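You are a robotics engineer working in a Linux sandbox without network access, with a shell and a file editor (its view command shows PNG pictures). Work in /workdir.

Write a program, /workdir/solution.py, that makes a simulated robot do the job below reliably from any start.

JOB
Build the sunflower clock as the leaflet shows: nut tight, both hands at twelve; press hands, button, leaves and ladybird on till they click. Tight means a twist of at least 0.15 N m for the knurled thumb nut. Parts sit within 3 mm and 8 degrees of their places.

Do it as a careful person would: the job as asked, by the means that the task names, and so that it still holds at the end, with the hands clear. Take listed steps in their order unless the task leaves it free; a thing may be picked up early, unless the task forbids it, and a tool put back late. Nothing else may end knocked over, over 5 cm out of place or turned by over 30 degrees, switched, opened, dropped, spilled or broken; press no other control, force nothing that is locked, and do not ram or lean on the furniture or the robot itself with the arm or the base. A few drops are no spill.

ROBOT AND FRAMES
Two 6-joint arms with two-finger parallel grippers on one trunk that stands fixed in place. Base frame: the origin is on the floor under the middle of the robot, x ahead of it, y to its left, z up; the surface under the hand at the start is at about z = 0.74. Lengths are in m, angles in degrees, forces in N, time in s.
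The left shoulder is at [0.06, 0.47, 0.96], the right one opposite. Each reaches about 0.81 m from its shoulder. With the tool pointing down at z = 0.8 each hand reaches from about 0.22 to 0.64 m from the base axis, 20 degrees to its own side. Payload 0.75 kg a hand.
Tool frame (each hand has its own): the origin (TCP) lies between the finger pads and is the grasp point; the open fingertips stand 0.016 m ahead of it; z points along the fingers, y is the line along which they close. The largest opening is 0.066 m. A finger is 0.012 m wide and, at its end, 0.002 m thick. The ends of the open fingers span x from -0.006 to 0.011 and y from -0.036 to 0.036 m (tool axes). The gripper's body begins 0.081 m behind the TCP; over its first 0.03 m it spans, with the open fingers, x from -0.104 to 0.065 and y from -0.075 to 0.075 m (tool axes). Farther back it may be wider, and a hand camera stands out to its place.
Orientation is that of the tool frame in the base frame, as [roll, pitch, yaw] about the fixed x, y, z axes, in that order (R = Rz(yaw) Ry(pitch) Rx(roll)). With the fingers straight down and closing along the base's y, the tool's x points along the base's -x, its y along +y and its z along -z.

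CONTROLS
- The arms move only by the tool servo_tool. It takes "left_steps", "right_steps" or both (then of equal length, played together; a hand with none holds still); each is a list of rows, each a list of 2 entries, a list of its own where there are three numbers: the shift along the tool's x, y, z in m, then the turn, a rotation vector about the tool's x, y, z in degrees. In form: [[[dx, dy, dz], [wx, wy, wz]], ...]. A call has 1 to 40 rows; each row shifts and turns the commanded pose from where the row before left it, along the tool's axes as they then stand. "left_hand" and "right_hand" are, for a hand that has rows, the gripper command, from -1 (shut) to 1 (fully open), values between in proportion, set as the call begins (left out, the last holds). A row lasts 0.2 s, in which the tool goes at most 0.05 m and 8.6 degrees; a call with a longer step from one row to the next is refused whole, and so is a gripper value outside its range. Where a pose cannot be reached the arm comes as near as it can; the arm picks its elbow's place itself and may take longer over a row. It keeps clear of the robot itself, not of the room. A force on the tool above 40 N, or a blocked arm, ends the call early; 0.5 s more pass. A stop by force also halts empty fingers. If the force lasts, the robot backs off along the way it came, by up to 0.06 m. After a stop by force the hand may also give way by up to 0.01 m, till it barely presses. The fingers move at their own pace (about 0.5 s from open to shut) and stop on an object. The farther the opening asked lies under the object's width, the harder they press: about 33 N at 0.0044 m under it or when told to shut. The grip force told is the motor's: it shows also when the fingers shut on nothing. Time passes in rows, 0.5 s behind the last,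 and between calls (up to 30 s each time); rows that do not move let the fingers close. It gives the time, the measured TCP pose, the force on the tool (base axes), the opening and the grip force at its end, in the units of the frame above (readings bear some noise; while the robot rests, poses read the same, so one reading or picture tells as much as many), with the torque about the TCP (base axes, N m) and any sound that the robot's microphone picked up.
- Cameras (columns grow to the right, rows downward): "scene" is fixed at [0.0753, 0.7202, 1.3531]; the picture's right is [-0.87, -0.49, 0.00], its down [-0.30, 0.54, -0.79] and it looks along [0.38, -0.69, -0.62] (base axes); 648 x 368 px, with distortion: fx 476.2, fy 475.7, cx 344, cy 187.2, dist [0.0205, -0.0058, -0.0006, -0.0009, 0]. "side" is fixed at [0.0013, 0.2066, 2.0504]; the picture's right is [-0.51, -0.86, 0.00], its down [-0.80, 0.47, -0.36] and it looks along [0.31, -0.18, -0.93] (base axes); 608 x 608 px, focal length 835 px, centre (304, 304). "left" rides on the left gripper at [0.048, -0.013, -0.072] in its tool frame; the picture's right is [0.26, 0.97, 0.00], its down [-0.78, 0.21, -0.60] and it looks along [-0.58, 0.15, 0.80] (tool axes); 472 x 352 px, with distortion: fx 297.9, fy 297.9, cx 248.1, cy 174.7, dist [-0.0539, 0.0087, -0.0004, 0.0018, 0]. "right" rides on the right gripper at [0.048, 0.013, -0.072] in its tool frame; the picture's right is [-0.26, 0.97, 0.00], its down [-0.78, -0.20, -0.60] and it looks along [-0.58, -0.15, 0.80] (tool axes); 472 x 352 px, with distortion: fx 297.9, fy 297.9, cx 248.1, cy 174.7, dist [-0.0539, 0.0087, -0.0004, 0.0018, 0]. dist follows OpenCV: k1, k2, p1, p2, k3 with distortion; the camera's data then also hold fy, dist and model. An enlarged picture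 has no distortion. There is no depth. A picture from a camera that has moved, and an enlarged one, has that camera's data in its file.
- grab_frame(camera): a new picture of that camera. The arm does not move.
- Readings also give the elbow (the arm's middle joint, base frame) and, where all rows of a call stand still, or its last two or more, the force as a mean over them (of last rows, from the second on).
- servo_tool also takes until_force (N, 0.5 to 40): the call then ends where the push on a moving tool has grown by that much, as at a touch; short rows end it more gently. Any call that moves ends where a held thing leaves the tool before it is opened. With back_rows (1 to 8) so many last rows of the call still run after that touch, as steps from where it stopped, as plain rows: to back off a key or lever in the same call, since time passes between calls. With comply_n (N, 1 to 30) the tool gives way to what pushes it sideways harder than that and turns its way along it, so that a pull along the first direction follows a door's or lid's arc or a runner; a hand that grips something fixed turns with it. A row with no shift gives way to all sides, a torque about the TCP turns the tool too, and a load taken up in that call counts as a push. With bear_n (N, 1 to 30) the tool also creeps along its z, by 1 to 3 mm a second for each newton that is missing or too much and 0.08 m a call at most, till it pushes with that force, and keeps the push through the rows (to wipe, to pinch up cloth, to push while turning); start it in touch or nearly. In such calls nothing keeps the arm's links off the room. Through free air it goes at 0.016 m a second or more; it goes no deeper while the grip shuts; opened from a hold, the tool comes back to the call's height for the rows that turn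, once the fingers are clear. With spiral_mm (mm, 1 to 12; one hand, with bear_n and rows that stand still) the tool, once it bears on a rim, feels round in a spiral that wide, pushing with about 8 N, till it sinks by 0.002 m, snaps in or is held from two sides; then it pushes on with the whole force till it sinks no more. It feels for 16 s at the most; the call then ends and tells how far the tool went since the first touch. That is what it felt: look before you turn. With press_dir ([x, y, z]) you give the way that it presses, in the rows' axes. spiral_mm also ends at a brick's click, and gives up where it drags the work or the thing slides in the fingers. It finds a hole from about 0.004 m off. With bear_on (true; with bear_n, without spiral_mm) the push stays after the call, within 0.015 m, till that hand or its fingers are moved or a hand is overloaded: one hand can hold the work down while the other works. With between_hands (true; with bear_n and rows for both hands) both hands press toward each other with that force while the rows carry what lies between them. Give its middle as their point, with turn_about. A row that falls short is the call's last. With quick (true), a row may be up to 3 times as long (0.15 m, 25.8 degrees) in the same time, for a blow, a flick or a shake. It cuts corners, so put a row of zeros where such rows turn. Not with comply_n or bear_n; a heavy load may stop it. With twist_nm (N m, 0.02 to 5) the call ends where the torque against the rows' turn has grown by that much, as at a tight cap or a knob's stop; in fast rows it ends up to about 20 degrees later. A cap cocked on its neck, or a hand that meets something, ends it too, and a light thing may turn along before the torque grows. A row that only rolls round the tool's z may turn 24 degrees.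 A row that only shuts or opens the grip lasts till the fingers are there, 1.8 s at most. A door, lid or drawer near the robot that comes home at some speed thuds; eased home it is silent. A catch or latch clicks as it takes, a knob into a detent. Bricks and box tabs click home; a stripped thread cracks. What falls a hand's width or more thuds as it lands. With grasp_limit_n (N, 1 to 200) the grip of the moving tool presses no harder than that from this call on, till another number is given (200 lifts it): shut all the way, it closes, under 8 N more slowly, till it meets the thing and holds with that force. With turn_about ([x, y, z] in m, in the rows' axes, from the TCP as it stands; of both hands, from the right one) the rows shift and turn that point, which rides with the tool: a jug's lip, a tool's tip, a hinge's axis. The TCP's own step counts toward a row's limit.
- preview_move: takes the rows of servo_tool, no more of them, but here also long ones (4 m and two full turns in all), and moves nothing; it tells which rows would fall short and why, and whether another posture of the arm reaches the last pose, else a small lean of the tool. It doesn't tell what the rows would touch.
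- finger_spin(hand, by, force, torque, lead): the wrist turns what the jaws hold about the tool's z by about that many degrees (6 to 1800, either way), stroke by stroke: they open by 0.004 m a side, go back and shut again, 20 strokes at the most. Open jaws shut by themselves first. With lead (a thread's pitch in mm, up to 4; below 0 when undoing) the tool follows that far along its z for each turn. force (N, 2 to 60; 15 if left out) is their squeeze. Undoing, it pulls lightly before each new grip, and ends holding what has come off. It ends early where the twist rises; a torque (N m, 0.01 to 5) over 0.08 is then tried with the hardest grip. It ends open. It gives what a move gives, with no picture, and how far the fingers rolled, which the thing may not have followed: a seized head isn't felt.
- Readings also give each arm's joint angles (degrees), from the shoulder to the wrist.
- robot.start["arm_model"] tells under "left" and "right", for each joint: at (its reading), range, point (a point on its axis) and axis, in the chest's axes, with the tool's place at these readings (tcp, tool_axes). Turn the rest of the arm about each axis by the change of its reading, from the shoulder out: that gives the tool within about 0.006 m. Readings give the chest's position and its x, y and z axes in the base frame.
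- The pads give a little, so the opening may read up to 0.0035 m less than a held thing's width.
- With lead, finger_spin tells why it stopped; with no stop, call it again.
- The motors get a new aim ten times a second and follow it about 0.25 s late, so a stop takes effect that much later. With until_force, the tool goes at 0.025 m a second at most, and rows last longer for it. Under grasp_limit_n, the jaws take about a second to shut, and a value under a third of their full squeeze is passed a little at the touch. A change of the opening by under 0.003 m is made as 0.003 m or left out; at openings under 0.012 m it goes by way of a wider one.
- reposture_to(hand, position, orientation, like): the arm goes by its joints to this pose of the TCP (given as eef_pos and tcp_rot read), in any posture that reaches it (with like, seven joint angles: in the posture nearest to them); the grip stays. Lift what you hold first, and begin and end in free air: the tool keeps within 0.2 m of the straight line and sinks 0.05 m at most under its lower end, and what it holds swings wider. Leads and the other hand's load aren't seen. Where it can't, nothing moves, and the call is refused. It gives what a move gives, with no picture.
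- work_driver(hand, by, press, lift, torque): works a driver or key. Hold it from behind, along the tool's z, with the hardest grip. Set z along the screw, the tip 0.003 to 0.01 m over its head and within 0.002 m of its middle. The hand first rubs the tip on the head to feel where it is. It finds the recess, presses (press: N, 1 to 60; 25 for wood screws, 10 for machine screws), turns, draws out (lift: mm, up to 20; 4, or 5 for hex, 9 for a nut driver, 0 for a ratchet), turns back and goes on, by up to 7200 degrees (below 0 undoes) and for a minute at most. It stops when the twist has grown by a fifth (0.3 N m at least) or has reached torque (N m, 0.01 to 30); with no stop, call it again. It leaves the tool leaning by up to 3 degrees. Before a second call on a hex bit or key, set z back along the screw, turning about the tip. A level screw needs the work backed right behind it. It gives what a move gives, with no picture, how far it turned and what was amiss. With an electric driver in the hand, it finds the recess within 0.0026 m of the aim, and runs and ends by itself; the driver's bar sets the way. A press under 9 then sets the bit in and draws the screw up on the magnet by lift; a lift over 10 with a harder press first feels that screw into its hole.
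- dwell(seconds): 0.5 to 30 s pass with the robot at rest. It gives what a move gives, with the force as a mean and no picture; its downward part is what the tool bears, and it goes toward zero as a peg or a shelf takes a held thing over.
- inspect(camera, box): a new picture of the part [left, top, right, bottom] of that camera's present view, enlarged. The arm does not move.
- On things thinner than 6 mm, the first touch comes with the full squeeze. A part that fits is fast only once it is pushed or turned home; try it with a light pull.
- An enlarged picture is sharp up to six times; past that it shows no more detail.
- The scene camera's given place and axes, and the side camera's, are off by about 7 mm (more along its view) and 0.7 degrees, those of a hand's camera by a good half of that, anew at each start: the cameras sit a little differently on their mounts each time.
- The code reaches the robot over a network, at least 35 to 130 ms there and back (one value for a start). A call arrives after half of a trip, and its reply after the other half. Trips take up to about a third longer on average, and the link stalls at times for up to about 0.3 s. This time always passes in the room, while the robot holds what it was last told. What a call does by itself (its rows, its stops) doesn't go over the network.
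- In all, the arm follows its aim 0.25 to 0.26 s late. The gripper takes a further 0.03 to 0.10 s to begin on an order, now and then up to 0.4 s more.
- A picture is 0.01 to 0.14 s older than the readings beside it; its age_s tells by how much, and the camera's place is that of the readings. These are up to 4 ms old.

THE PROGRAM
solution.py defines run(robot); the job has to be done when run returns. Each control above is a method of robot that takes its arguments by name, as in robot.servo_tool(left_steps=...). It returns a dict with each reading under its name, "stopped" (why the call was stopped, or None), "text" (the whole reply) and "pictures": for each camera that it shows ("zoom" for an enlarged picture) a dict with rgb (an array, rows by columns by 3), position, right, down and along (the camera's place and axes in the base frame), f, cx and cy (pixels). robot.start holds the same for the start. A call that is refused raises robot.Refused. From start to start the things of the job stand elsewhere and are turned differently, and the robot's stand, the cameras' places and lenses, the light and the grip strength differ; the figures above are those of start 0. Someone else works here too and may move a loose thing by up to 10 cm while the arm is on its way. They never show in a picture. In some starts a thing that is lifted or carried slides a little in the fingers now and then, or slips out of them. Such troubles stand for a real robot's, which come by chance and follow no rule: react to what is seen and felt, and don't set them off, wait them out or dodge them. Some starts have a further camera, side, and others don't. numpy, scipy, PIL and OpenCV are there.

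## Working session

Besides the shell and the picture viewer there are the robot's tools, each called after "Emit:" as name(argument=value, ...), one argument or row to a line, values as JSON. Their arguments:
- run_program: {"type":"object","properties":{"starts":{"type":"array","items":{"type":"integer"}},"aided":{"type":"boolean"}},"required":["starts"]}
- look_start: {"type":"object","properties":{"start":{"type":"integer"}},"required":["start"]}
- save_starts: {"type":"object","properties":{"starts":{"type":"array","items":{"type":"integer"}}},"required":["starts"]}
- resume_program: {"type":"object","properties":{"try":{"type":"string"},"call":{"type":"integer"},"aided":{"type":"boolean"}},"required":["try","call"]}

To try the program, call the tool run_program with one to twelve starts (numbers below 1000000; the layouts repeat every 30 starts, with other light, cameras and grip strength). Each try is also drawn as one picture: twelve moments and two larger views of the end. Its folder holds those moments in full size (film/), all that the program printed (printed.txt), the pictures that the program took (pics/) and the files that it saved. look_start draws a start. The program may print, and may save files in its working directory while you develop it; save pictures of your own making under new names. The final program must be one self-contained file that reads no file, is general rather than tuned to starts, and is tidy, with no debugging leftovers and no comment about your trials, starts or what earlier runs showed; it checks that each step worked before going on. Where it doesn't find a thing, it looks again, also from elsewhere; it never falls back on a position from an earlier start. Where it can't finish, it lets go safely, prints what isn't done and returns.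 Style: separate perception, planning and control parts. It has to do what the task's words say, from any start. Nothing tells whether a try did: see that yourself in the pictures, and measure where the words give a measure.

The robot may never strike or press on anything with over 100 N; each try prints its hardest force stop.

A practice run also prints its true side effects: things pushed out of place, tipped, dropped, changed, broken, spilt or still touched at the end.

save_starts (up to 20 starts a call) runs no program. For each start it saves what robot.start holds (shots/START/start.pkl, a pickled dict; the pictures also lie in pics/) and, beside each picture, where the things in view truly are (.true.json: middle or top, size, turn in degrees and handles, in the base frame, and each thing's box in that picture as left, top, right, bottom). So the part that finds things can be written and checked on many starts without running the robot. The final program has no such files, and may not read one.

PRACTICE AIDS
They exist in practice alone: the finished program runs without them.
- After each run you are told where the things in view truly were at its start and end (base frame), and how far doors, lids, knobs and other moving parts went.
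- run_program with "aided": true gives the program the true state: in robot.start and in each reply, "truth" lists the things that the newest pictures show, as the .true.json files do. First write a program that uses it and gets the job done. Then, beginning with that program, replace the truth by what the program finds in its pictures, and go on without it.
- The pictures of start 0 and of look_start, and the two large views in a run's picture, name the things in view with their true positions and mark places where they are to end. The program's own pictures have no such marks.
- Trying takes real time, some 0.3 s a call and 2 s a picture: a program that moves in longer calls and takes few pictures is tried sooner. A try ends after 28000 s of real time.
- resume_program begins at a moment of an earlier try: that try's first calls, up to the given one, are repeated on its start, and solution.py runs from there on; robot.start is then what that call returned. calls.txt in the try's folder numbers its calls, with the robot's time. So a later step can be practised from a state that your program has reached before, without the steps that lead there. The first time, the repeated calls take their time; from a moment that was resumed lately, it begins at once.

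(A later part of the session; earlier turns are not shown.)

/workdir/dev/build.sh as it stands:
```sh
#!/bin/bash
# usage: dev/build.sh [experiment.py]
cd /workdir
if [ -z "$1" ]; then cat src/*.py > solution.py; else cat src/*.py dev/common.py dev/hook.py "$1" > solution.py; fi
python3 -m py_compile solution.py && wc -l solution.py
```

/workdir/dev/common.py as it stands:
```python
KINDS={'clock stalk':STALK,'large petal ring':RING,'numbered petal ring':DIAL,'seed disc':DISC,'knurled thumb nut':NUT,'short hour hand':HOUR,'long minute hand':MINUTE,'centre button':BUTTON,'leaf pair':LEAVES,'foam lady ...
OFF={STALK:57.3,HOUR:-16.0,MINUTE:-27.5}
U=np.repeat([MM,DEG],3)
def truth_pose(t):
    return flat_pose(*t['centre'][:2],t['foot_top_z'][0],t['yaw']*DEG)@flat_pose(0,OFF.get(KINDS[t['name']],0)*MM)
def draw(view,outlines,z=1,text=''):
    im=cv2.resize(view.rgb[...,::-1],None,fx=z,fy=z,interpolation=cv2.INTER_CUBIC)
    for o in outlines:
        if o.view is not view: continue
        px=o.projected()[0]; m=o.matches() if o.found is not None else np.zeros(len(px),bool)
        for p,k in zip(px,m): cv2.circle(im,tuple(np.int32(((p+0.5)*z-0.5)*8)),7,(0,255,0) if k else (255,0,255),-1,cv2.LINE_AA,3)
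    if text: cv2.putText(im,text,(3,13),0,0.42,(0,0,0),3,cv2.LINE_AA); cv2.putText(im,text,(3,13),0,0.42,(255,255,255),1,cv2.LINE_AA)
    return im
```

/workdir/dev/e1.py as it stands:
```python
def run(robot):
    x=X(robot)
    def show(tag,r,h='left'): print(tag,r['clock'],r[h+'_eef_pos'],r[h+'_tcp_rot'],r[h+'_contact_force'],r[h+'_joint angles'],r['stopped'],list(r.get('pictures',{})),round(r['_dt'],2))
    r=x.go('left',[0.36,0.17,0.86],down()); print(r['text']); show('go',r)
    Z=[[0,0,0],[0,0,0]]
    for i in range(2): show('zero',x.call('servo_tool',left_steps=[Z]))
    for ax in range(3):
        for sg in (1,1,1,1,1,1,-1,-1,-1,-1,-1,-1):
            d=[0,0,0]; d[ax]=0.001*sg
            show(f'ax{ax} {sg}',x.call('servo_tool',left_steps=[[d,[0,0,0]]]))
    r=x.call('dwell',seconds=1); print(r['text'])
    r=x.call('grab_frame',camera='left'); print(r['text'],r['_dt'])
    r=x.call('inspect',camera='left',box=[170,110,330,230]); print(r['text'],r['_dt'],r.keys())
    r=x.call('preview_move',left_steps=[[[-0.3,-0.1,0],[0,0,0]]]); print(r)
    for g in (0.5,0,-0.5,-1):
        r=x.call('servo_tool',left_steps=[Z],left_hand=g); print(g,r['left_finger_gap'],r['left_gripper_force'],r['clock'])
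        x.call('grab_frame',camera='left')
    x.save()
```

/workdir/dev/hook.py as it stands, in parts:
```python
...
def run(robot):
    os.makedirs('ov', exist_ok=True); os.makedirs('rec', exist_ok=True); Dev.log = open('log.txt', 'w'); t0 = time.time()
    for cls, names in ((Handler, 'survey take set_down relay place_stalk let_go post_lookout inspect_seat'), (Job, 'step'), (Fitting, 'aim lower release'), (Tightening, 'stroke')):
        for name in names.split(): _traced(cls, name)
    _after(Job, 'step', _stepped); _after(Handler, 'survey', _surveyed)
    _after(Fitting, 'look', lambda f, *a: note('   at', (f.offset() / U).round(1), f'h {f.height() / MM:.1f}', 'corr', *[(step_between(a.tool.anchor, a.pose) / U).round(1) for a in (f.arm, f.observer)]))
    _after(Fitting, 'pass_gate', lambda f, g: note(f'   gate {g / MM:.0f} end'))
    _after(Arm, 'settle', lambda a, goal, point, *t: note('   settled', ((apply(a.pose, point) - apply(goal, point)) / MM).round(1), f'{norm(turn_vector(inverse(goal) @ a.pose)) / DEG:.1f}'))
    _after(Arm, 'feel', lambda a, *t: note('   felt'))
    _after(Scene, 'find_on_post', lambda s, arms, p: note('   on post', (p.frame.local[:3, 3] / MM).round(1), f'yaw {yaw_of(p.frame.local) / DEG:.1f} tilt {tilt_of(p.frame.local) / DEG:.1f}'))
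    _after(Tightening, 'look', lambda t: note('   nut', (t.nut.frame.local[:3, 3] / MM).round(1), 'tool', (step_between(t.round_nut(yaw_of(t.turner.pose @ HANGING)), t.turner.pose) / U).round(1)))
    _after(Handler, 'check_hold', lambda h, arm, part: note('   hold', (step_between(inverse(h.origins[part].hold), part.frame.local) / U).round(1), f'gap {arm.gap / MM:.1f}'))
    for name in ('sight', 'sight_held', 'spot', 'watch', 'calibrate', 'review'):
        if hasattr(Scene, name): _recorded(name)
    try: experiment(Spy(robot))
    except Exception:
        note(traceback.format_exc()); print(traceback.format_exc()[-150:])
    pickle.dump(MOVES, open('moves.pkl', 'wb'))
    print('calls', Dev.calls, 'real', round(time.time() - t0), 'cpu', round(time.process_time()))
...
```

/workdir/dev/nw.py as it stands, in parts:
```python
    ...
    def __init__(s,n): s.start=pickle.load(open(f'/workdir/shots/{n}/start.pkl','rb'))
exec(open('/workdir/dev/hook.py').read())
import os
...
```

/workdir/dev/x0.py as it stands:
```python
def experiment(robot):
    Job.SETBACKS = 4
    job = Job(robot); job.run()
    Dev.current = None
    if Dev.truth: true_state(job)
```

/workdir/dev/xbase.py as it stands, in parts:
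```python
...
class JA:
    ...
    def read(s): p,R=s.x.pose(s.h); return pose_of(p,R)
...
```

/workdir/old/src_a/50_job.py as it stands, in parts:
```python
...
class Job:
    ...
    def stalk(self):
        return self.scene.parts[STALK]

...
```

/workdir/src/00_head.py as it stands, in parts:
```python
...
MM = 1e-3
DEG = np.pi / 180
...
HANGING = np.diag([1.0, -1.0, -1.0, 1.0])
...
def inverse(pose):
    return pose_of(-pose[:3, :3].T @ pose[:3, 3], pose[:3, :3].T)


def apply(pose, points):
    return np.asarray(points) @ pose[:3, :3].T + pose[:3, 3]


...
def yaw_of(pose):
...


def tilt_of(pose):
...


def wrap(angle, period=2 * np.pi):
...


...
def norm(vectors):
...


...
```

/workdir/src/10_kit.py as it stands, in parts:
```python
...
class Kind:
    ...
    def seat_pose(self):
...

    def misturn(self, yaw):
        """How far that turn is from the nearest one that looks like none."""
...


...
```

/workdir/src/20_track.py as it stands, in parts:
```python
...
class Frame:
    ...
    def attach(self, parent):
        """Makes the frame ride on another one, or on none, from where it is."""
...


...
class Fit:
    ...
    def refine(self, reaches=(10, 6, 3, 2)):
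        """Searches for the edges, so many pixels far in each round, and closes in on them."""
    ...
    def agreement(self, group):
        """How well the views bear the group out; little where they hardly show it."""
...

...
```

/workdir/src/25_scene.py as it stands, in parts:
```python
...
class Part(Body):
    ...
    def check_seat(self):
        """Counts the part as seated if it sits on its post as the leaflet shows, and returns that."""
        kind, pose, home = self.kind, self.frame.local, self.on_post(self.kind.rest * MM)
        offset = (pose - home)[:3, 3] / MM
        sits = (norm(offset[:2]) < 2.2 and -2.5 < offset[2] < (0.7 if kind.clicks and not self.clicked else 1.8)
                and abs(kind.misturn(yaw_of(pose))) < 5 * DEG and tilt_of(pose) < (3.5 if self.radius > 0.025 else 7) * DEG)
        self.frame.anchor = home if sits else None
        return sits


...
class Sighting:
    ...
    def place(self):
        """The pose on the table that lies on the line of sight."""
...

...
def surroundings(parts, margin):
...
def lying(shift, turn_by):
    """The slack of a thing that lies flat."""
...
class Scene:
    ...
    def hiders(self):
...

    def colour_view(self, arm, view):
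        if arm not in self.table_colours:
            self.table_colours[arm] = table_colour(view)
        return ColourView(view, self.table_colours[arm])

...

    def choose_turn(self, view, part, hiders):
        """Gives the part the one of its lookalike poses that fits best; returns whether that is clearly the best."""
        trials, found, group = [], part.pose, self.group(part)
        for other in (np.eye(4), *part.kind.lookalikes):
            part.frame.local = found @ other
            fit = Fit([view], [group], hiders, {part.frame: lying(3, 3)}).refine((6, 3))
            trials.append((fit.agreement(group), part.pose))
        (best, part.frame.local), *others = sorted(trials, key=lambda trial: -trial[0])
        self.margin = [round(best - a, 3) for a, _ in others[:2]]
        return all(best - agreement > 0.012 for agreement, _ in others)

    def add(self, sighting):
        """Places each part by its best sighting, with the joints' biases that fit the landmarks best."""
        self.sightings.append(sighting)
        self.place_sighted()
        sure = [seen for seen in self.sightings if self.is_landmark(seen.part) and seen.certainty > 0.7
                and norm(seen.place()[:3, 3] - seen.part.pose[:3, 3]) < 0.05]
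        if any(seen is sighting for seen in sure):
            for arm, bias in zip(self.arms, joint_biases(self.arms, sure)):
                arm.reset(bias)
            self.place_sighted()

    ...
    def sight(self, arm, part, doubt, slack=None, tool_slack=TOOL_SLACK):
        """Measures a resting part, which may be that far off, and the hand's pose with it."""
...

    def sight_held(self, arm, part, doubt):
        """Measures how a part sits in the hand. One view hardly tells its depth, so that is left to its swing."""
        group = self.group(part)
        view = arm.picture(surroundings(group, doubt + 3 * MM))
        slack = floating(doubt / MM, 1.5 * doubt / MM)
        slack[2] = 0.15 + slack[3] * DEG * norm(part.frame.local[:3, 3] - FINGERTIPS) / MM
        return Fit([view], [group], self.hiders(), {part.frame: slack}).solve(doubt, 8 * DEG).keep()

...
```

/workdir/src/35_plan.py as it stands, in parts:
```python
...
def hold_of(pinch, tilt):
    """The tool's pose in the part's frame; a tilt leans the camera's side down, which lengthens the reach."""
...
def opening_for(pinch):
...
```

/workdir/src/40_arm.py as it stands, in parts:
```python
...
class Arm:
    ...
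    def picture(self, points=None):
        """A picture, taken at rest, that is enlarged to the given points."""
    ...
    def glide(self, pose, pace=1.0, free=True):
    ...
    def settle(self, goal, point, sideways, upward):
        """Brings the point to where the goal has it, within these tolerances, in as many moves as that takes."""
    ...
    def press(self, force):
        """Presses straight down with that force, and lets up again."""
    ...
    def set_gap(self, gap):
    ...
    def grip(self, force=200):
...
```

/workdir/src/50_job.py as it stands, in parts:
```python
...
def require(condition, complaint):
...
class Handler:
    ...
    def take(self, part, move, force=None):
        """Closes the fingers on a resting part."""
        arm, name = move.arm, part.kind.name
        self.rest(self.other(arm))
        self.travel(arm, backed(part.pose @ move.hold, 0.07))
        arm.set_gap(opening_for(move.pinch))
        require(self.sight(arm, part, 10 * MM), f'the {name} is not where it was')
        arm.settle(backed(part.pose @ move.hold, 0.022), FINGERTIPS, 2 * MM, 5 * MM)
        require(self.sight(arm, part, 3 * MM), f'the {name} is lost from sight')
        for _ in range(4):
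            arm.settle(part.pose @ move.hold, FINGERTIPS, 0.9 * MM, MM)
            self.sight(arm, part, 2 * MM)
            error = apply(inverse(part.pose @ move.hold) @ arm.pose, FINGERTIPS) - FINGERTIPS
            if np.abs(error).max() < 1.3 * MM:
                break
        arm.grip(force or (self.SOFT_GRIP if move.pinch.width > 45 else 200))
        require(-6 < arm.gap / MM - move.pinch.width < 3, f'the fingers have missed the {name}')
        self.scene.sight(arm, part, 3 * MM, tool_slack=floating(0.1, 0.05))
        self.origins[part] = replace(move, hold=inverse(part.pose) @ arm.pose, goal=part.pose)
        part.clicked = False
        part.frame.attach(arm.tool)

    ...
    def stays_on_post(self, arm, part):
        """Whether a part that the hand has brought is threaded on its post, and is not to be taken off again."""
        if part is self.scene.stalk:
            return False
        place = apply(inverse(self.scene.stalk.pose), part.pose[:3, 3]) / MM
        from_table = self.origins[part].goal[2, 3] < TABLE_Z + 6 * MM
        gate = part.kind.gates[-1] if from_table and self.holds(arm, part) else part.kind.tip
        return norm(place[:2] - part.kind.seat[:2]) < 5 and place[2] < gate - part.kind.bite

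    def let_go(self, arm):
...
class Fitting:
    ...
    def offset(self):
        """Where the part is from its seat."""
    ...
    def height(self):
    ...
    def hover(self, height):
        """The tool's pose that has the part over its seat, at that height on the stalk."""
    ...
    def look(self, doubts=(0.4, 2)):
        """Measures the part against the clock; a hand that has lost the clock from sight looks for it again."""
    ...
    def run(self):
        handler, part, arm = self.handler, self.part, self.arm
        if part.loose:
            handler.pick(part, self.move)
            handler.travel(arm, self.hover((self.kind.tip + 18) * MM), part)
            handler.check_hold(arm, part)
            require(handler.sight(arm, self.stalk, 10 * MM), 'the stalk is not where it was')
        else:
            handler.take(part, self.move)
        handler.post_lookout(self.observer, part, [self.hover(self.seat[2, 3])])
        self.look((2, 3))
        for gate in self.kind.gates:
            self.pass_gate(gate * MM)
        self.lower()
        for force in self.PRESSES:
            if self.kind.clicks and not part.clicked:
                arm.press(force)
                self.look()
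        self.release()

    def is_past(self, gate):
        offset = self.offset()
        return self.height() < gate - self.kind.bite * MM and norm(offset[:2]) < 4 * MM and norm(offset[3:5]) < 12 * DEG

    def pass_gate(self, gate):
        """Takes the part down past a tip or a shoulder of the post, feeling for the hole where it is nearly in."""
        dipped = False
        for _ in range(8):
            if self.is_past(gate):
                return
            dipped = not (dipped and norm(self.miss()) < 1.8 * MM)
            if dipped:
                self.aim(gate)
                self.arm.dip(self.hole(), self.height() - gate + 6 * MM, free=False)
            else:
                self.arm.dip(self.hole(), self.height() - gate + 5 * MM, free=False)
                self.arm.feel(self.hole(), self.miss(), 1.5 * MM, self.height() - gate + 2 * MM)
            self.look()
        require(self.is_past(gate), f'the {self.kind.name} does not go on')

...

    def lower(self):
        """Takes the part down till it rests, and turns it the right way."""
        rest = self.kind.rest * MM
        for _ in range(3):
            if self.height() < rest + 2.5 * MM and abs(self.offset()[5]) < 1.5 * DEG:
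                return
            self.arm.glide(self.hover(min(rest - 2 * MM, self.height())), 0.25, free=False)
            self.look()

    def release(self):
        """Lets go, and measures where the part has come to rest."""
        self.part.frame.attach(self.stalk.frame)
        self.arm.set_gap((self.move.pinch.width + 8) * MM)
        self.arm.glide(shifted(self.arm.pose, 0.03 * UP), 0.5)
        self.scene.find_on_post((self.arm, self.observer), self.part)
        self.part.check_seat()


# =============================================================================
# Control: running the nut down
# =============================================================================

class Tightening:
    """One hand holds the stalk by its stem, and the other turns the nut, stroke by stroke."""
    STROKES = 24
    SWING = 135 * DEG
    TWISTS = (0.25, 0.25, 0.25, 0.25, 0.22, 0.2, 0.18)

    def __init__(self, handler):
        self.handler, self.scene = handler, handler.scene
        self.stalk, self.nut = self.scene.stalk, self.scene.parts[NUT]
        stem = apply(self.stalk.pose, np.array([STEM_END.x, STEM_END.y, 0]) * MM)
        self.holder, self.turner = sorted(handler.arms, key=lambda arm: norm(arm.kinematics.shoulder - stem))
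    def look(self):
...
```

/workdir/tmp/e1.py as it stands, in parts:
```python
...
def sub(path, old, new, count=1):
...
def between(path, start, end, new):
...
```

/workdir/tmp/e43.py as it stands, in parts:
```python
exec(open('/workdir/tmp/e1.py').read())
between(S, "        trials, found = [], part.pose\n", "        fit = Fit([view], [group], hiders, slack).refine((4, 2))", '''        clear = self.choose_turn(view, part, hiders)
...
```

```bash
cd /workdir && cat > tmp/e44.py <<'EOF'
exec(open('/workdir/tmp/e1.py').read())
between(S, "    def choose_turn(self", "    def add(self, sighting):", '''    def choose_turn(self, view, part, hiders):
        """Gives the part that one of its lookalike poses which clearly fits best; returns whether there is one."""
        trials, found, group = [], part.pose, self.group(part)
        for other in (np.eye(4), *part.kind.lookalikes):
            part.frame.local = found @ other
            fit = Fit([view], [group], hiders, {part.frame: lying(3, 3)}).refine((6, 3))
            trials.append((fit.agreement(group), part.pose))
        (best, pose), *others = sorted(trials, key=lambda trial: -trial[0])
        clear = all(best - agreement > 0.02 for agreement, _ in others)
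        part.frame.local = pose if clear else found
        return clear

''')
sub(S, '''    def sight_held(self, arm, part, doubt):
''', '''    def keeps_turn(self, arm, part):
        """Whether a part that has just been measured lies the way round that it was taken to."""
        before = part.pose
        if part.loose and part.kind.lookalikes:
            self.choose_turn(arm.picture(surroundings([part], 5 * MM)), part, self.hiders())
        return abs(yaw_of(inverse(before) @ part.pose)) < 15 * DEG

    def sight_held(self, arm, part, doubt):
''')
sub(J, '''        require(self.sight(arm, part, 10 * MM), f'the {name} is not where it was')
''', '''        require(self.sight(arm, part, 10 * MM) and self.scene.keeps_turn(arm, part), f'the {name} is not where it was')
''')
sub(S, '''    def colour_view(self, arm, view):
''', '''    def is_past(self, part, gate):
        """Whether the part has surely gone over the gate of its post at that height."""
        pose = inverse(self.stalk.pose) @ part.pose
        lifted_side = pose[2, 3] + 0.15 * part.radius * tilt_of(pose)
        return (lifted_side < gate - part.kind.bite * MM and tilt_of(pose) < 12 * DEG
                and norm((pose - part.kind.seat_pose())[:2, 3]) < 4.5 * MM)

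    def colour_view(self, arm, view):
''')
sub(S, "abs(kind.misturn(yaw_of(pose))) < 5 * DEG", "abs(kind.misturn(yaw_of(pose))) < 7 * DEG")
sub(J, '''        place = apply(inverse(self.scene.stalk.pose), part.pose[:3, 3]) / MM
''', '')
sub(J, '''        return norm(place[:2] - part.kind.seat[:2]) < 5 and place[2] < gate - part.kind.bite
''', '''        return self.scene.is_past(part, gate * MM)
''')
between(J, "    def is_past(self, gate):", "    def pass_gate(", "")
sub(J, "self.is_past(gate)", "self.scene.is_past(self.part, gate)", 2)
between(J, "    def lower(self):", "    def release(self):", '''    def lower(self):
        """Takes the part down bit by bit till it rests, and turns it the right way."""
        rest, last_gate = self.kind.rest * MM, self.kind.gates[-1] * MM
        for _ in range(4):
            if self.height() < rest + 2.5 * MM and abs(self.offset()[5]) < 1.5 * DEG:
                return
            self.arm.glide(self.hover(self.height() - np.clip(self.height() - rest + 2 * MM, 0, 10 * MM)), 0.25, free=False)
            self.look()
            require(self.scene.is_past(self.part, last_gate + MM), f'the {self.kind.name} does not go down')

    def square_up(self):
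        """Grips a hub anew if it sits askew between the fingers, as it would turn under the press."""
        part, arm, square = self.part, self.arm, self.kind.pinches[0]
        bearing = yaw_of(inverse(part.pose) @ arm.pose @ HANGING)
        skew = wrap(bearing - square.bearing * DEG, np.pi)
        if self.kind.period and abs(skew) > 4 * DEG:
            part.frame.attach(self.stalk.frame)
            arm.set_gap(opening_for(square))
            arm.settle(part.pose @ hold_of(replace(square, bearing=(bearing - skew) / DEG), 0), FINGERTIPS, MM, MM)
            arm.grip()
            part.frame.attach(arm.tool)
            self.look((2, 3))
            self.lower()

    def press_home(self):
        self.square_up()
        for force in self.PRESSES:
            if not self.part.clicked:
                self.arm.press(force)
                self.look()

''')
sub(J, '''        for force in self.PRESSES:
            if self.kind.clicks and not part.clicked:
                arm.press(force)
                self.look()
''', '''        if self.kind.clicks and not part.clicked:
            self.press_home()
''')
D='/workdir/dev/hook.py'
sub(D, "(Fitting, 'aim lower release')", "(Fitting, 'aim lower release')")
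EOF
python3 tmp/e44.py; grep -n "HANGING =" src/00_head.py; grep -n "def tilt_of" -A3 src/00_head.py; grep -n "def wrap" -A3 src/00_head.py;  dev/build.sh dev/x0.py; for r in runs/030*; do echo -n "$(basename $r) "; grep -E 'twist_nm.*STOP' $r/log.txt | sed -E "s/.*'twist_nm': ([0-9.]+).* M \[[^,]*,[^,]*, ([^]]*)\] gap ([0-9.]+).*STOP stopped in row ([0-9]+)[^:]*: the ([a-z]+).*/\1 M\2 g\3 r\4 \5 |/" | tr '\n' ' '; grep -c twist_nm $r/log.txt; done
```

```text
23:HANGING = np.diag([1.0, -1.0, -1.0, 1.0])
85:def tilt_of(pose):
86-    return np.arccos(np.clip(pose[2, 2], -1, 1))
87-
88-
89:def wrap(angle, period=2 * np.pi):
90-    return (angle + period / 2) % period - period / 2
91-
92-
2479 solution.py
030_start11 0.25 M0.02 g0.40 r35 held | 0.25 M-0.2 g25.30 r18 torque | 0.25 M-0.24 g25.30 r3 torque | 10
030_start16 0
030_start17 0.25 M0.0 g0.00 r8 held | 0.25 M-0.2 g25.30 r18 torque | 0.25 M-0.26 g25.20 r3 torque | 11
030_start25 0.2 M-0.18 g25.30 r5 torque | 9
030_start4 0
030_start5 0.25 M-0.12 g25.30 r11 torque | 9
030_start6 0.25 M-0.13 g25.20 r13 torque | 9
030_start9 0.25 M-0.13 g25.50 r9 torque | 9
```

```bash
cd /workdir; ls; ls runs | tail -15; wc -l src/* solution.py; cat dev/build.sh; cat dev/x0.py
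```

```text
__pycache__
dev
old
pics
runs
shots
solution.py
src
start0
tmp
029_start2
029_start22
029_start26
029_start3
029_start5
029_start9
030_start11
030_start16
030_start17
030_start25
030_start4
030_start5
030_start6
030_start9
031_start0
   256 src/00_head.py
   192 src/10_kit.py
   315 src/20_track.py
   126 src/22_colour.py
   309 src/25_scene.py
    75 src/30_kin.py
   298 src/35_plan.py
   231 src/40_arm.py
   501 src/50_job.py
  2479 solution.py
  4782 total
#!/bin/bash
# usage: dev/build.sh [experiment.py]
cd /workdir
if [ -z "$1" ]; then cat src/*.py > solution.py; else cat src/*.py dev/common.py dev/hook.py "$1" > solution.py; fi
python3 -m py_compile solution.py && wc -l solution.py
def experiment(robot):
    Job.SETBACKS = 4
    job = Job(robot); job.run()
    Dev.current = None
    if Dev.truth: true_state(job)
```

Emit:
run_program(
  starts=[4,16,5,18,20,21,23,24],
  aided=true,
)

```text
start 4: the program ran to its end; ended at 1432 s after 1169 calls; force stops 0; side effects: none; picture: runs/032_start4/film.png
truly, at the start (base frame, m): clock stalk middle [0.476, -0.086, 0.787], turned -115.0 degrees; large petal ring middle [0.524, 0.114, 0.745], turned 83.0 degrees; numbered petal ring middle [0.524, -0.319, 0.745], turned -108.0 degrees; seed disc middle [0.291, -0.005, 0.746], turned -40.0 degrees; knurled thumb nut middle [0.266, -0.188, 0.745], turned -170.0 degrees; short hour hand middle [0.341, -0.23, 0.745], turned 46.0 degrees; long minute hand middle [0.34, -0.326, 0.745], turned -93.0 degrees; centre button middle [0.256, 0.089, 0.747], turned 25.0 degrees; leaf pair middle [0.262, 0.241, 0.746], turned -81.0 degrees; foam ladybird middle [0.389, 0.192, 0.749], turned -133.0 degrees; spire middle [0.282, 0.335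, 0.758], turned -90.0 degrees; leaflet middle [0.738, -0.078, 0.873], turned -91.0 degrees; onion dome middle [0.332, 0.405, 0.77], turned -90.0 degrees; lotus petal middle [0.458, -0.699, 0.788], turned -90.0 degrees; pavilion roof middle [0.482, 0.395, 0.763], turned -86.0 degrees
truly, at the end (base frame, m): clock stalk middle [0.305, 0.053, 0.787], turned -170.0 degrees; large petal ring middle [0.315, -0.003, 0.767], turned -170.0 degrees; numbered petal ring middle [0.315, -0.003, 0.778], turned -170.0 degrees; seed disc middle [0.315, -0.004, 0.79], turned 113.0 degrees; knurled thumb nut middle [0.315, -0.003, 0.801], turned 3.0 degrees; short hour hand middle [0.318, -0.019, 0.814], turned -170.0 degrees; long minute hand middle [0.32, -0.031, 0.824], turned -170.0 degrees; centre button middle [0.315, -0.003, 0.836], turned -159.0 degrees; leaf pair middle [0.295, 0.107, 0.768], turned -170.0 degrees; foam ladybird middle [0.289, 0.138, 0.771], turned -38.0 degrees; onion dome middle [0.332, 0.405, 0.77], turned -90.0 degrees; spire middle [0.282, 0.335, 0.758], turned -90.0 degrees; pavilion floor middle [0.427, 0.62, 0.754], turned -90.0 degrees; lotus petal middle [0.458, -0.699, 0.788], turned -90.0 degrees; pavilion roof middle [0.482, 0.395, 0.763], turned -86.0 degrees; lotus petal middle [0.458, -0.775, 0.788], turned -90.0 degrees
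The clock is built.
calls 1169 real 1565 cpu 132

start 16: the program ran to its end; ended at 1509 s after 1329 calls; force stops 0; side effects: none; picture: runs/032_start16/film.png
truly, at the start (base frame, m): clock stalk middle [0.402, 0.109, 0.787], turned -83.0 degrees; large petal ring middle [0.525, 0.365, 0.745], turned 63.0 degrees; numbered petal ring middle [0.508, -0.074, 0.745], turned 74.0 degrees; seed disc middle [0.37, 0.294, 0.746], turned -91.0 degrees; knurled thumb nut middle [0.319, 0.003, 0.745], turned 36.0 degrees; short hour hand middle [0.248, -0.011, 0.745], turned 100.0 degrees; long minute hand middle [0.266, -0.104, 0.745], turned -42.0 degrees; centre button middle [0.374, -0.062, 0.747], turned 163.0 degrees; leaf pair middle [0.258, 0.324, 0.746], turned -97.0 degrees; foam ladybird middle [0.358, 0.234, 0.749], turned 120.0 degrees; spire middle [0.282, 0.535, 0.758], turned -90.0 degrees; onion dome middle [0.332, 0.605, 0.77], turned -90.0 degrees; pavilion roof middle [0.482, 0.595, 0.763], turned -86.0 degrees; leaflet middle [0.767, 0.102, 0.873], turned -94.0 degrees
truly, at the end (base frame, m): clock stalk middle [0.305, 0.054, 0.787], turned -169.0 degrees; large petal ring middle [0.316, -0.002, 0.767], turned -171.0 degrees; numbered petal ring middle [0.316, -0.002, 0.778], turned -171.0 degrees; seed disc middle [0.316, -0.002, 0.79], turned 141.0 degrees; knurled thumb nut middle [0.316, -0.002, 0.801], turned -8.0 degrees; short hour hand middle [0.319, -0.018, 0.814], turned -169.0 degrees; long minute hand middle [0.321, -0.029, 0.824], turned -169.0 degrees; centre button middle [0.316, -0.002, 0.836], turned 28.0 degrees; leaf pair middle [0.295, 0.108, 0.768], turned -169.0 degrees; foam ladybird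 middle [0.288, 0.139, 0.771], turned -98.0 degrees; lotus petal middle [0.458, -0.499, 0.788], turned -90.0 degrees; lotus petal middle [0.458, -0.575, 0.788], turned -90.0 degrees; spire middle [0.282, 0.535, 0.758], turned -90.0 degrees; onion dome middle [0.332, 0.605, 0.77], turned -90.0 degrees; lotus petal middle [0.458, -0.651, 0.788], turned -90.0 degrees; flower urn middle [0.287, 0.685, 0.776], turned -90.0 degrees
Setback: the seed disc is lost from sight.
The clock is built.
calls 1329 real 1640 cpu 158

start 5: the program ran to its end; ended at 1355 s after 1315 calls; force stops 2, the hardest at 43 N; side effects: none; picture: runs/032_start5/film.png
truly, at the start (base frame, m): clock stalk middle [0.349, 0.015, 0.787], turned -89.0 degrees; large petal ring middle [0.476, 0.231, 0.745], turned -103.0 degrees; numbered petal ring middle [0.511, -0.22, 0.745], turned 65.0 degrees; seed disc middle [0.518, -0.037, 0.746], turned -109.0 degrees; knurled thumb nut middle [0.251, -0.077, 0.745], turned 17.0 degrees; short hour hand middle [0.273, -0.151, 0.745], turned -28.0 degrees; long minute hand middle [0.334, -0.251, 0.745], turned -166.0 degrees; centre button middle [0.341, -0.107, 0.747], turned 56.0 degrees; leaf pair middle [0.278, 0.272, 0.746], turned 56.0 degrees; foam ladybird middle [0.325, 0.128, 0.749], turned 11.0 degrees; spire middle [0.282, 0.385, 0.758], turned -90.0 degrees
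truly, at the end (base frame, m): clock stalk middle [0.31, 0.051, 0.787], turned -167.0 degrees; large petal ring middle [0.323, -0.004, 0.767], turned -170.0 degrees; numbered petal ring middle [0.323, -0.004, 0.778], turned -170.0 degrees; seed disc middle [0.323, -0.005, 0.79], turned -20.0 degrees; knurled thumb nut middle [0.323, -0.005, 0.806], turned 65.0 degrees; short hour hand middle [0.273, -0.151, 0.745], turned -28.0 degrees; long minute hand middle [0.334, -0.251, 0.745], turned -166.0 degrees; centre button middle [0.341, -0.107, 0.747], turned 56.0 degrees; leaf pair middle [0.278, 0.272, 0.746], turned 56.0 degrees; foam ladybird middle [0.357, 0.192, 0.749], turned 19.0 degrees; flower urn middle [0.287, 0.535, 0.776], turned -90.0 degrees; onion dome middle [0.332, 0.455, 0.77], turned -90.0 degrees; spire middle [0.282, 0.385, 0.758], turned -90.0 degrees; lotus petal middle [0.458, -0.649, 0.788], turned -90.0 degrees; pavilion roof middle [0.482, 0.445, 0.763], turned -86.0 degrees; pavilion floor middle [0.427, 0.67, 0.754], turned -90.0 degrees
Setback: the numbered petal ring is lost from sight.
Setback: the thumb nut has slipped out.
Setback: the thumb nut is lost from sight.
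Setback: the thumb nut is not to be seen.
Not done: thumb nut, hour hand, minute hand, button, leaves, ladybird.
calls 1315 real 1151 cpu 134

start 18: the program ran to its end; ended at 1545 s after 1341 calls; force stops 0; side effects: none; picture: runs/032_start18/film.png
truly, at the start (base frame, m): clock stalk middle [0.336, 0.056, 0.787], turned 107.0 degrees; large petal ring middle [0.525, 0.243, 0.745], turned -105.0 degrees; numbered petal ring middle [0.493, -0.145, 0.745], turned -10.0 degrees; seed disc middle [0.5, 0.042, 0.746], turned -89.0 degrees; knurled thumb nut middle [0.373, -0.07, 0.745], turned 105.0 degrees; short hour hand middle [0.253, -0.118, 0.745], turned -62.0 degrees; long minute hand middle [0.461, -0.292, 0.745], turned 120.0 degrees; centre button middle [0.618, 0.056, 0.747], turned -133.0 degrees; leaf pair middle [0.284, 0.302, 0.746], turned -117.0 degrees; foam ladybird middle [0.379, 0.26, 0.749], turned -158.0 degrees; spire middle [0.282, 0.435, 0.758], turned -90.0 degrees
truly, at the end (base frame, m): clock stalk middle [0.285, 0.081, 0.787], turned -174.0 degrees; large petal ring middle [0.29, 0.023, 0.767], turned -175.0 degrees; numbered petal ring middle [0.29, 0.024, 0.778], turned -175.0 degrees; seed disc middle [0.29, 0.024, 0.79], turned -88.0 degrees; knurled thumb nut middle [0.29, 0.024, 0.801], turned 121.0 degrees; short hour hand middle [0.292, 0.008, 0.814], turned -175.0 degrees; long minute hand middle [0.292, -0.004, 0.824], turned -176.0 degrees; centre button middle [0.29, 0.024, 0.836], turned -121.0 degrees; leaf pair middle [0.279, 0.135, 0.768], turned 4.0 degrees; foam ladybird middle [0.276, 0.167, 0.771], turned -25.0 degrees; flower urn middle [0.287, 0.585, 0.776], turned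 -90.0 degrees; onion dome middle [0.332, 0.505, 0.77], turned -90.0 degrees; spire middle [0.282, 0.435, 0.758], turned -90.0 degrees; lotus petal middle [0.458, -0.599, 0.788], turned -90.0 degrees; lotus petal middle [0.458, -0.675, 0.788], turned -90.0 degrees; pavilion roof middle [0.482, 0.495, 0.763], turned -86.0 degrees
Setback: the stalk is not where it was.
The clock is built.
calls 1341 real 1618 cpu 147

start 20: the program ran to its end; ended at 1618 s after 1374 calls; force stops 0; side effects: none; picture: runs/032_start20/film.png
truly, at the start (base frame, m): clock stalk middle [0.406, 0.009, 0.787], turned -94.0 degrees; large petal ring middle [0.559, 0.22, 0.745], turned 176.0 degrees; numbered petal ring middle [0.577, -0.14, 0.745], turned 174.0 degrees; seed disc middle [0.328, 0.117, 0.746], turned -3.0 degrees; knurled thumb nut middle [0.442, -0.078, 0.745], turned -140.0 degrees; short hour hand middle [0.288, -0.135, 0.745], turned -28.0 degrees; long minute hand middle [0.386, -0.125, 0.745], turned -175.0 degrees; centre button middle [0.562, 0.033, 0.747], turned 70.0 degrees; leaf pair middle [0.317, 0.312, 0.746], turned 78.0 degrees; foam ladybird middle [0.591, 0.103, 0.749], turned -18.0 degrees; spire middle [0.332, 0.435, 0.758], turned -90.0 degrees
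truly, at the end (base frame, m): clock stalk middle [0.334, 0.058, 0.787], turned -169.0 degrees; large petal ring middle [0.345, 0.002, 0.767], turned -169.0 degrees; numbered petal ring middle [0.345, 0.002, 0.778], turned -169.0 degrees; seed disc middle [0.344, 0.002, 0.79], turned -133.0 degrees; knurled thumb nut middle [0.345, 0.002, 0.801], turned 41.0 degrees; short hour hand middle [0.348, -0.014, 0.814], turned -169.0 degrees; long minute hand middle [0.35, -0.025, 0.824], turned -170.0 degrees; centre button middle [0.345, 0.002, 0.836], turned -176.0 degrees; leaf pair middle [0.323, 0.112, 0.768], turned -170.0 degrees; foam ladybird middle [0.316, 0.143, 0.771], turned -152.0 degrees; flower urn middle [0.337, 0.585, 0.776], turned -90.0 degrees; onion dome middle [0.382, 0.505, 0.77], turned -90.0 degrees; spire middle [0.332, 0.435, 0.758], turned -90.0 degrees; lotus petal middle [0.508, -0.599, 0.788], turned -90.0 degrees; lotus petal middle [0.508, -0.675, 0.788], turned -90.0 degrees; pavilion roof middle [0.532, 0.495, 0.763], turned -86.0 degrees
Setback: the stalk is not where it was.
The clock is built.
calls 1374 real 1694 cpu 160

start 21: the program ran to its end; ended at 1479 s after 1307 calls; force stops 0; side effects: none; picture: runs/032_start21/film.png
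truly, at the start (base frame, m): clock stalk middle [0.332, -0.012, 0.787], turned 100.0 degrees; large petal ring middle [0.491, 0.203, 0.745], turned -93.0 degrees; numbered petal ring middle [0.488, -0.204, 0.745], turned -20.0 degrees; seed disc middle [0.334, 0.327, 0.746], turned 172.0 degrees; knurled thumb nut middle [0.57, 0.0, 0.745], turned 36.0 degrees; short hour hand middle [0.266, -0.159, 0.745], turned 7.0 degrees; long minute hand middle [0.287, -0.261, 0.745], turned -54.0 degrees; centre button middle [0.356, 0.199, 0.747], turned 129.0 degrees; leaf pair middle [0.294, 0.179, 0.746], turned -91.0 degrees; foam ladybird middle [0.409, 0.086, 0.749], turned -46.0 degrees; spire middle [0.282, 0.385, 0.758], turned -90.0 degrees; leaflet middle [0.719, -0.064, 0.873], turned -87.0 degrees; pavilion roof middle [0.482, 0.445, 0.763], turned -86.0 degrees
truly, at the end (base frame, m): clock stalk middle [0.294, 0.043, 0.787], turned -169.0 degrees; large petal ring middle [0.305, -0.014, 0.767], turned -170.0 degrees; numbered petal ring middle [0.304, -0.013, 0.778], turned -170.0 degrees; seed disc middle [0.304, -0.014, 0.79], turned -107.0 degrees; knurled thumb nut middle [0.304, -0.013, 0.801], turned -141.0 degrees; short hour hand middle [0.308, -0.029, 0.814], turned -168.0 degrees; long minute hand middle [0.31, -0.04, 0.824], turned -168.0 degrees; centre button middle [0.304, -0.013, 0.836], turned 156.0 degrees; leaf pair middle [0.284, 0.097, 0.768], turned 11.0 degrees; foam ladybird middle [0.278, 0.128, 0.771], turned 105.0 degrees; flower urn middle [0.287, 0.535, 0.776], turned -90.0 degrees; onion dome middle [0.332, 0.455, 0.77], turned -90.0 degrees; spire middle [0.282, 0.385, 0.758], turned -90.0 degrees; lotus petal middle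 [0.458, -0.649, 0.788], turned -90.0 degrees; pavilion roof middle [0.482, 0.445, 0.763], turned -86.0 degrees; pavilion floor middle [0.427, 0.67, 0.754], turned -90.0 degrees
Setback: the seed disc is lost from sight.
The clock is built.
calls 1307 real 1593 cpu 135

start 23: the program ran to its end; ended at 1988 s after 1686 calls; force stops 0; side effects: none; picture: runs/032_start23/film.png
truly, at the start (base frame, m): clock stalk middle [0.421, 0.153, 0.787], turned 113.0 degrees; large petal ring middle [0.499, 0.343, 0.745], turned -11.0 degrees; numbered petal ring middle [0.539, -0.08, 0.745], turned 7.0 degrees; seed disc middle [0.245, 0.052, 0.746], turned -143.0 degrees; knurled thumb nut middle [0.404, -0.112, 0.745], turned 157.0 degrees; short hour hand middle [0.405, -0.002, 0.745], turned 162.0 degrees; long minute hand middle [0.334, -0.026, 0.745], turned 158.0 degrees; centre button middle [0.292, -0.138, 0.747], turned 60.0 degrees; leaf pair middle [0.27, 0.337, 0.746], turned 151.0 degrees; foam ladybird middle [0.379, 0.364, 0.749], turned 0.0 degrees; spire middle [0.282, 0.485, 0.758], turned -90.0 degrees
truly, at the end (base frame, m): clock stalk middle [0.289, 0.068, 0.787], turned -169.0 degrees; large petal ring middle [0.299, 0.012, 0.767], turned -169.0 degrees; numbered petal ring middle [0.299, 0.011, 0.778], turned -169.0 degrees; seed disc middle [0.299, 0.012, 0.79], turned -10.0 degrees; knurled thumb nut middle [0.3, 0.011, 0.801], turned -163.0 degrees; short hour hand middle [0.303, -0.004, 0.814], turned -168.0 degrees; long minute hand middle [0.305, -0.016, 0.824], turned -169.0 degrees; centre button middle [0.3, 0.011, 0.836], turned -45.0 degrees; leaf pair middle [0.278, 0.121, 0.768], turned -169.0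 degrees; foam ladybird middle [0.272, 0.153, 0.771], turned 71.0 degrees; onion dome middle [0.332, 0.555, 0.77], turned -90.0 degrees; spire middle [0.282, 0.485, 0.758], turned -90.0 degrees; flower urn middle [0.287, 0.635, 0.776], turned -90.0 degrees; lotus petal middle [0.458, -0.549, 0.788], turned -90.0 degrees; lotus petal middle [0.458, -0.625, 0.788], turned -90.0 degrees; pavilion roof middle [0.482, 0.545, 0.763], turned -86.0 degrees
Setback: the stalk has slipped out.
Setback: the thumb nut has slid.
Setback: a move has ended early.
The clock is built.
calls 1686 real 1927 cpu 170

start 24: the program ran to its end; ended at 1524 s after 1250 calls; force stops 0; side effects: none; picture: runs/032_start24/film.png
truly, at the start (base frame, m): clock stalk middle [0.455, 0.05, 0.787], turned -90.0 degrees; large petal ring middle [0.59, 0.306, 0.745], turned -173.0 degrees; numbered petal ring middle [0.629, -0.137, 0.745], turned 34.0 degrees; seed disc middle [0.42, 0.16, 0.746], turned 113.0 degrees; knurled thumb nut middle [0.413, -0.06, 0.745], turned -160.0 degrees; short hour hand middle [0.393, -0.151, 0.745], turned -105.0 degrees; long minute hand middle [0.375, -0.215, 0.745], turned 113.0 degrees; centre button middle [0.494, -0.044, 0.747], turned 9.0 degrees; leaf pair middle [0.408, 0.352, 0.746], turned 35.0 degrees; foam ladybird middle [0.659, 0.139, 0.749], turned 146.0 degrees; spire middle [0.382, 0.435, 0.758], turned -90.0 degrees
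truly, at the end (base frame, m): clock stalk middle [0.332, 0.047, 0.787], turned -171.0 degrees; large petal ring middle [0.341, -0.011, 0.767], turned -172.0 degrees; numbered petal ring middle [0.339, -0.011, 0.778], turned -172.0 degrees; seed disc middle [0.339, -0.01, 0.79], turned -129.0 degrees; knurled thumb nut middle [0.34, -0.01, 0.801], turned -129.0 degrees; short hour hand middle [0.343, -0.026, 0.814], turned -170.0 degrees; long minute hand middle [0.344, -0.037, 0.824], turned -171.0 degrees; centre button middle [0.34, -0.01, 0.836], turned -14.0 degrees; leaf pair middle [0.324, 0.101, 0.768], turned 7.0 degrees; foam ladybird middle [0.319, 0.132, 0.771], turned 13.0 degrees; flower urn middle [0.387, 0.585, 0.776], turned -90.0 degrees; spire middle [0.382, 0.435, 0.758], turned -90.0 degrees; onion dome middle [0.432, 0.505, 0.77], turned -90.0 degrees; lotus petal middle [0.558, -0.599, 0.788], turned -90.0 degrees; lotus petal middle [0.558, -0.675, 0.788], turned -90.0 degrees; pavilion roof middle [0.582, 0.495, 0.763], turned -86.0 degrees
Setback: a move has ended early.
The clock is built.
calls 1250 real 1528 cpu 131
```

```bash
cd /workdir; for s in 4 16 5 18 20 21 23 24; do echo == $s; grep -E '!!|Traceback' runs/032_start$s/log.txt | cut -c1-200; done; cat dev/show.sh; cat dev/sum.sh
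```

```text
== 4
== 16
[445] !! setback take the seed disc is lost from sight
== 5
[348] !! setback take the numbered petal ring is lost from sight
[724] !! setback step the thumb nut has slipped out
[1018] !! setback aim the thumb nut is lost from sight
[1307] !! setback step the thumb nut is not to be seen
== 18
[269] !! setback step the stalk is not where it was
== 20
[289] !! setback step the stalk is not where it was
== 21
[378] !! setback take the seed disc is lost from sight
== 23
[248] !! setback place_stalk the stalk has slipped out
[662] !! setback step the thumb nut has slid
[831] !! setback step a move has ended early
== 24
[327] !! setback step a move has ended early
#!/bin/bash
# usage: show.sh run from to [a|s]   a = all lines, s = short (no fit lines)
awk -F'[][]' -v a=$2 -v b=$3 '$2>=a && $2<=b' /workdir/runs/$1/log.txt | case "$4" in a) cat;; s) grep -v '  ~ ' | awk '!/  \. / || /STOP|heard|reach|bear_n/';; *) awk '!/  \. / || /STOP|heard|reach|bear_n/';; esac | sed 's/  */ /g; s/\[ /[/g; s/ \]/]/g' | cut -c1-${W:-170}
#!/bin/bash
# usage: sum.sh run...
for r in "$@"; do echo "== $r"; grep -E '>> step|!!|found|truth|Traceback|Error' /workdir/runs/$r/log.txt | grep -v 'truth stalk' | sed 's/  */ /g; s/ offsets.*//' | cut -c1-${W:-150}; done
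```

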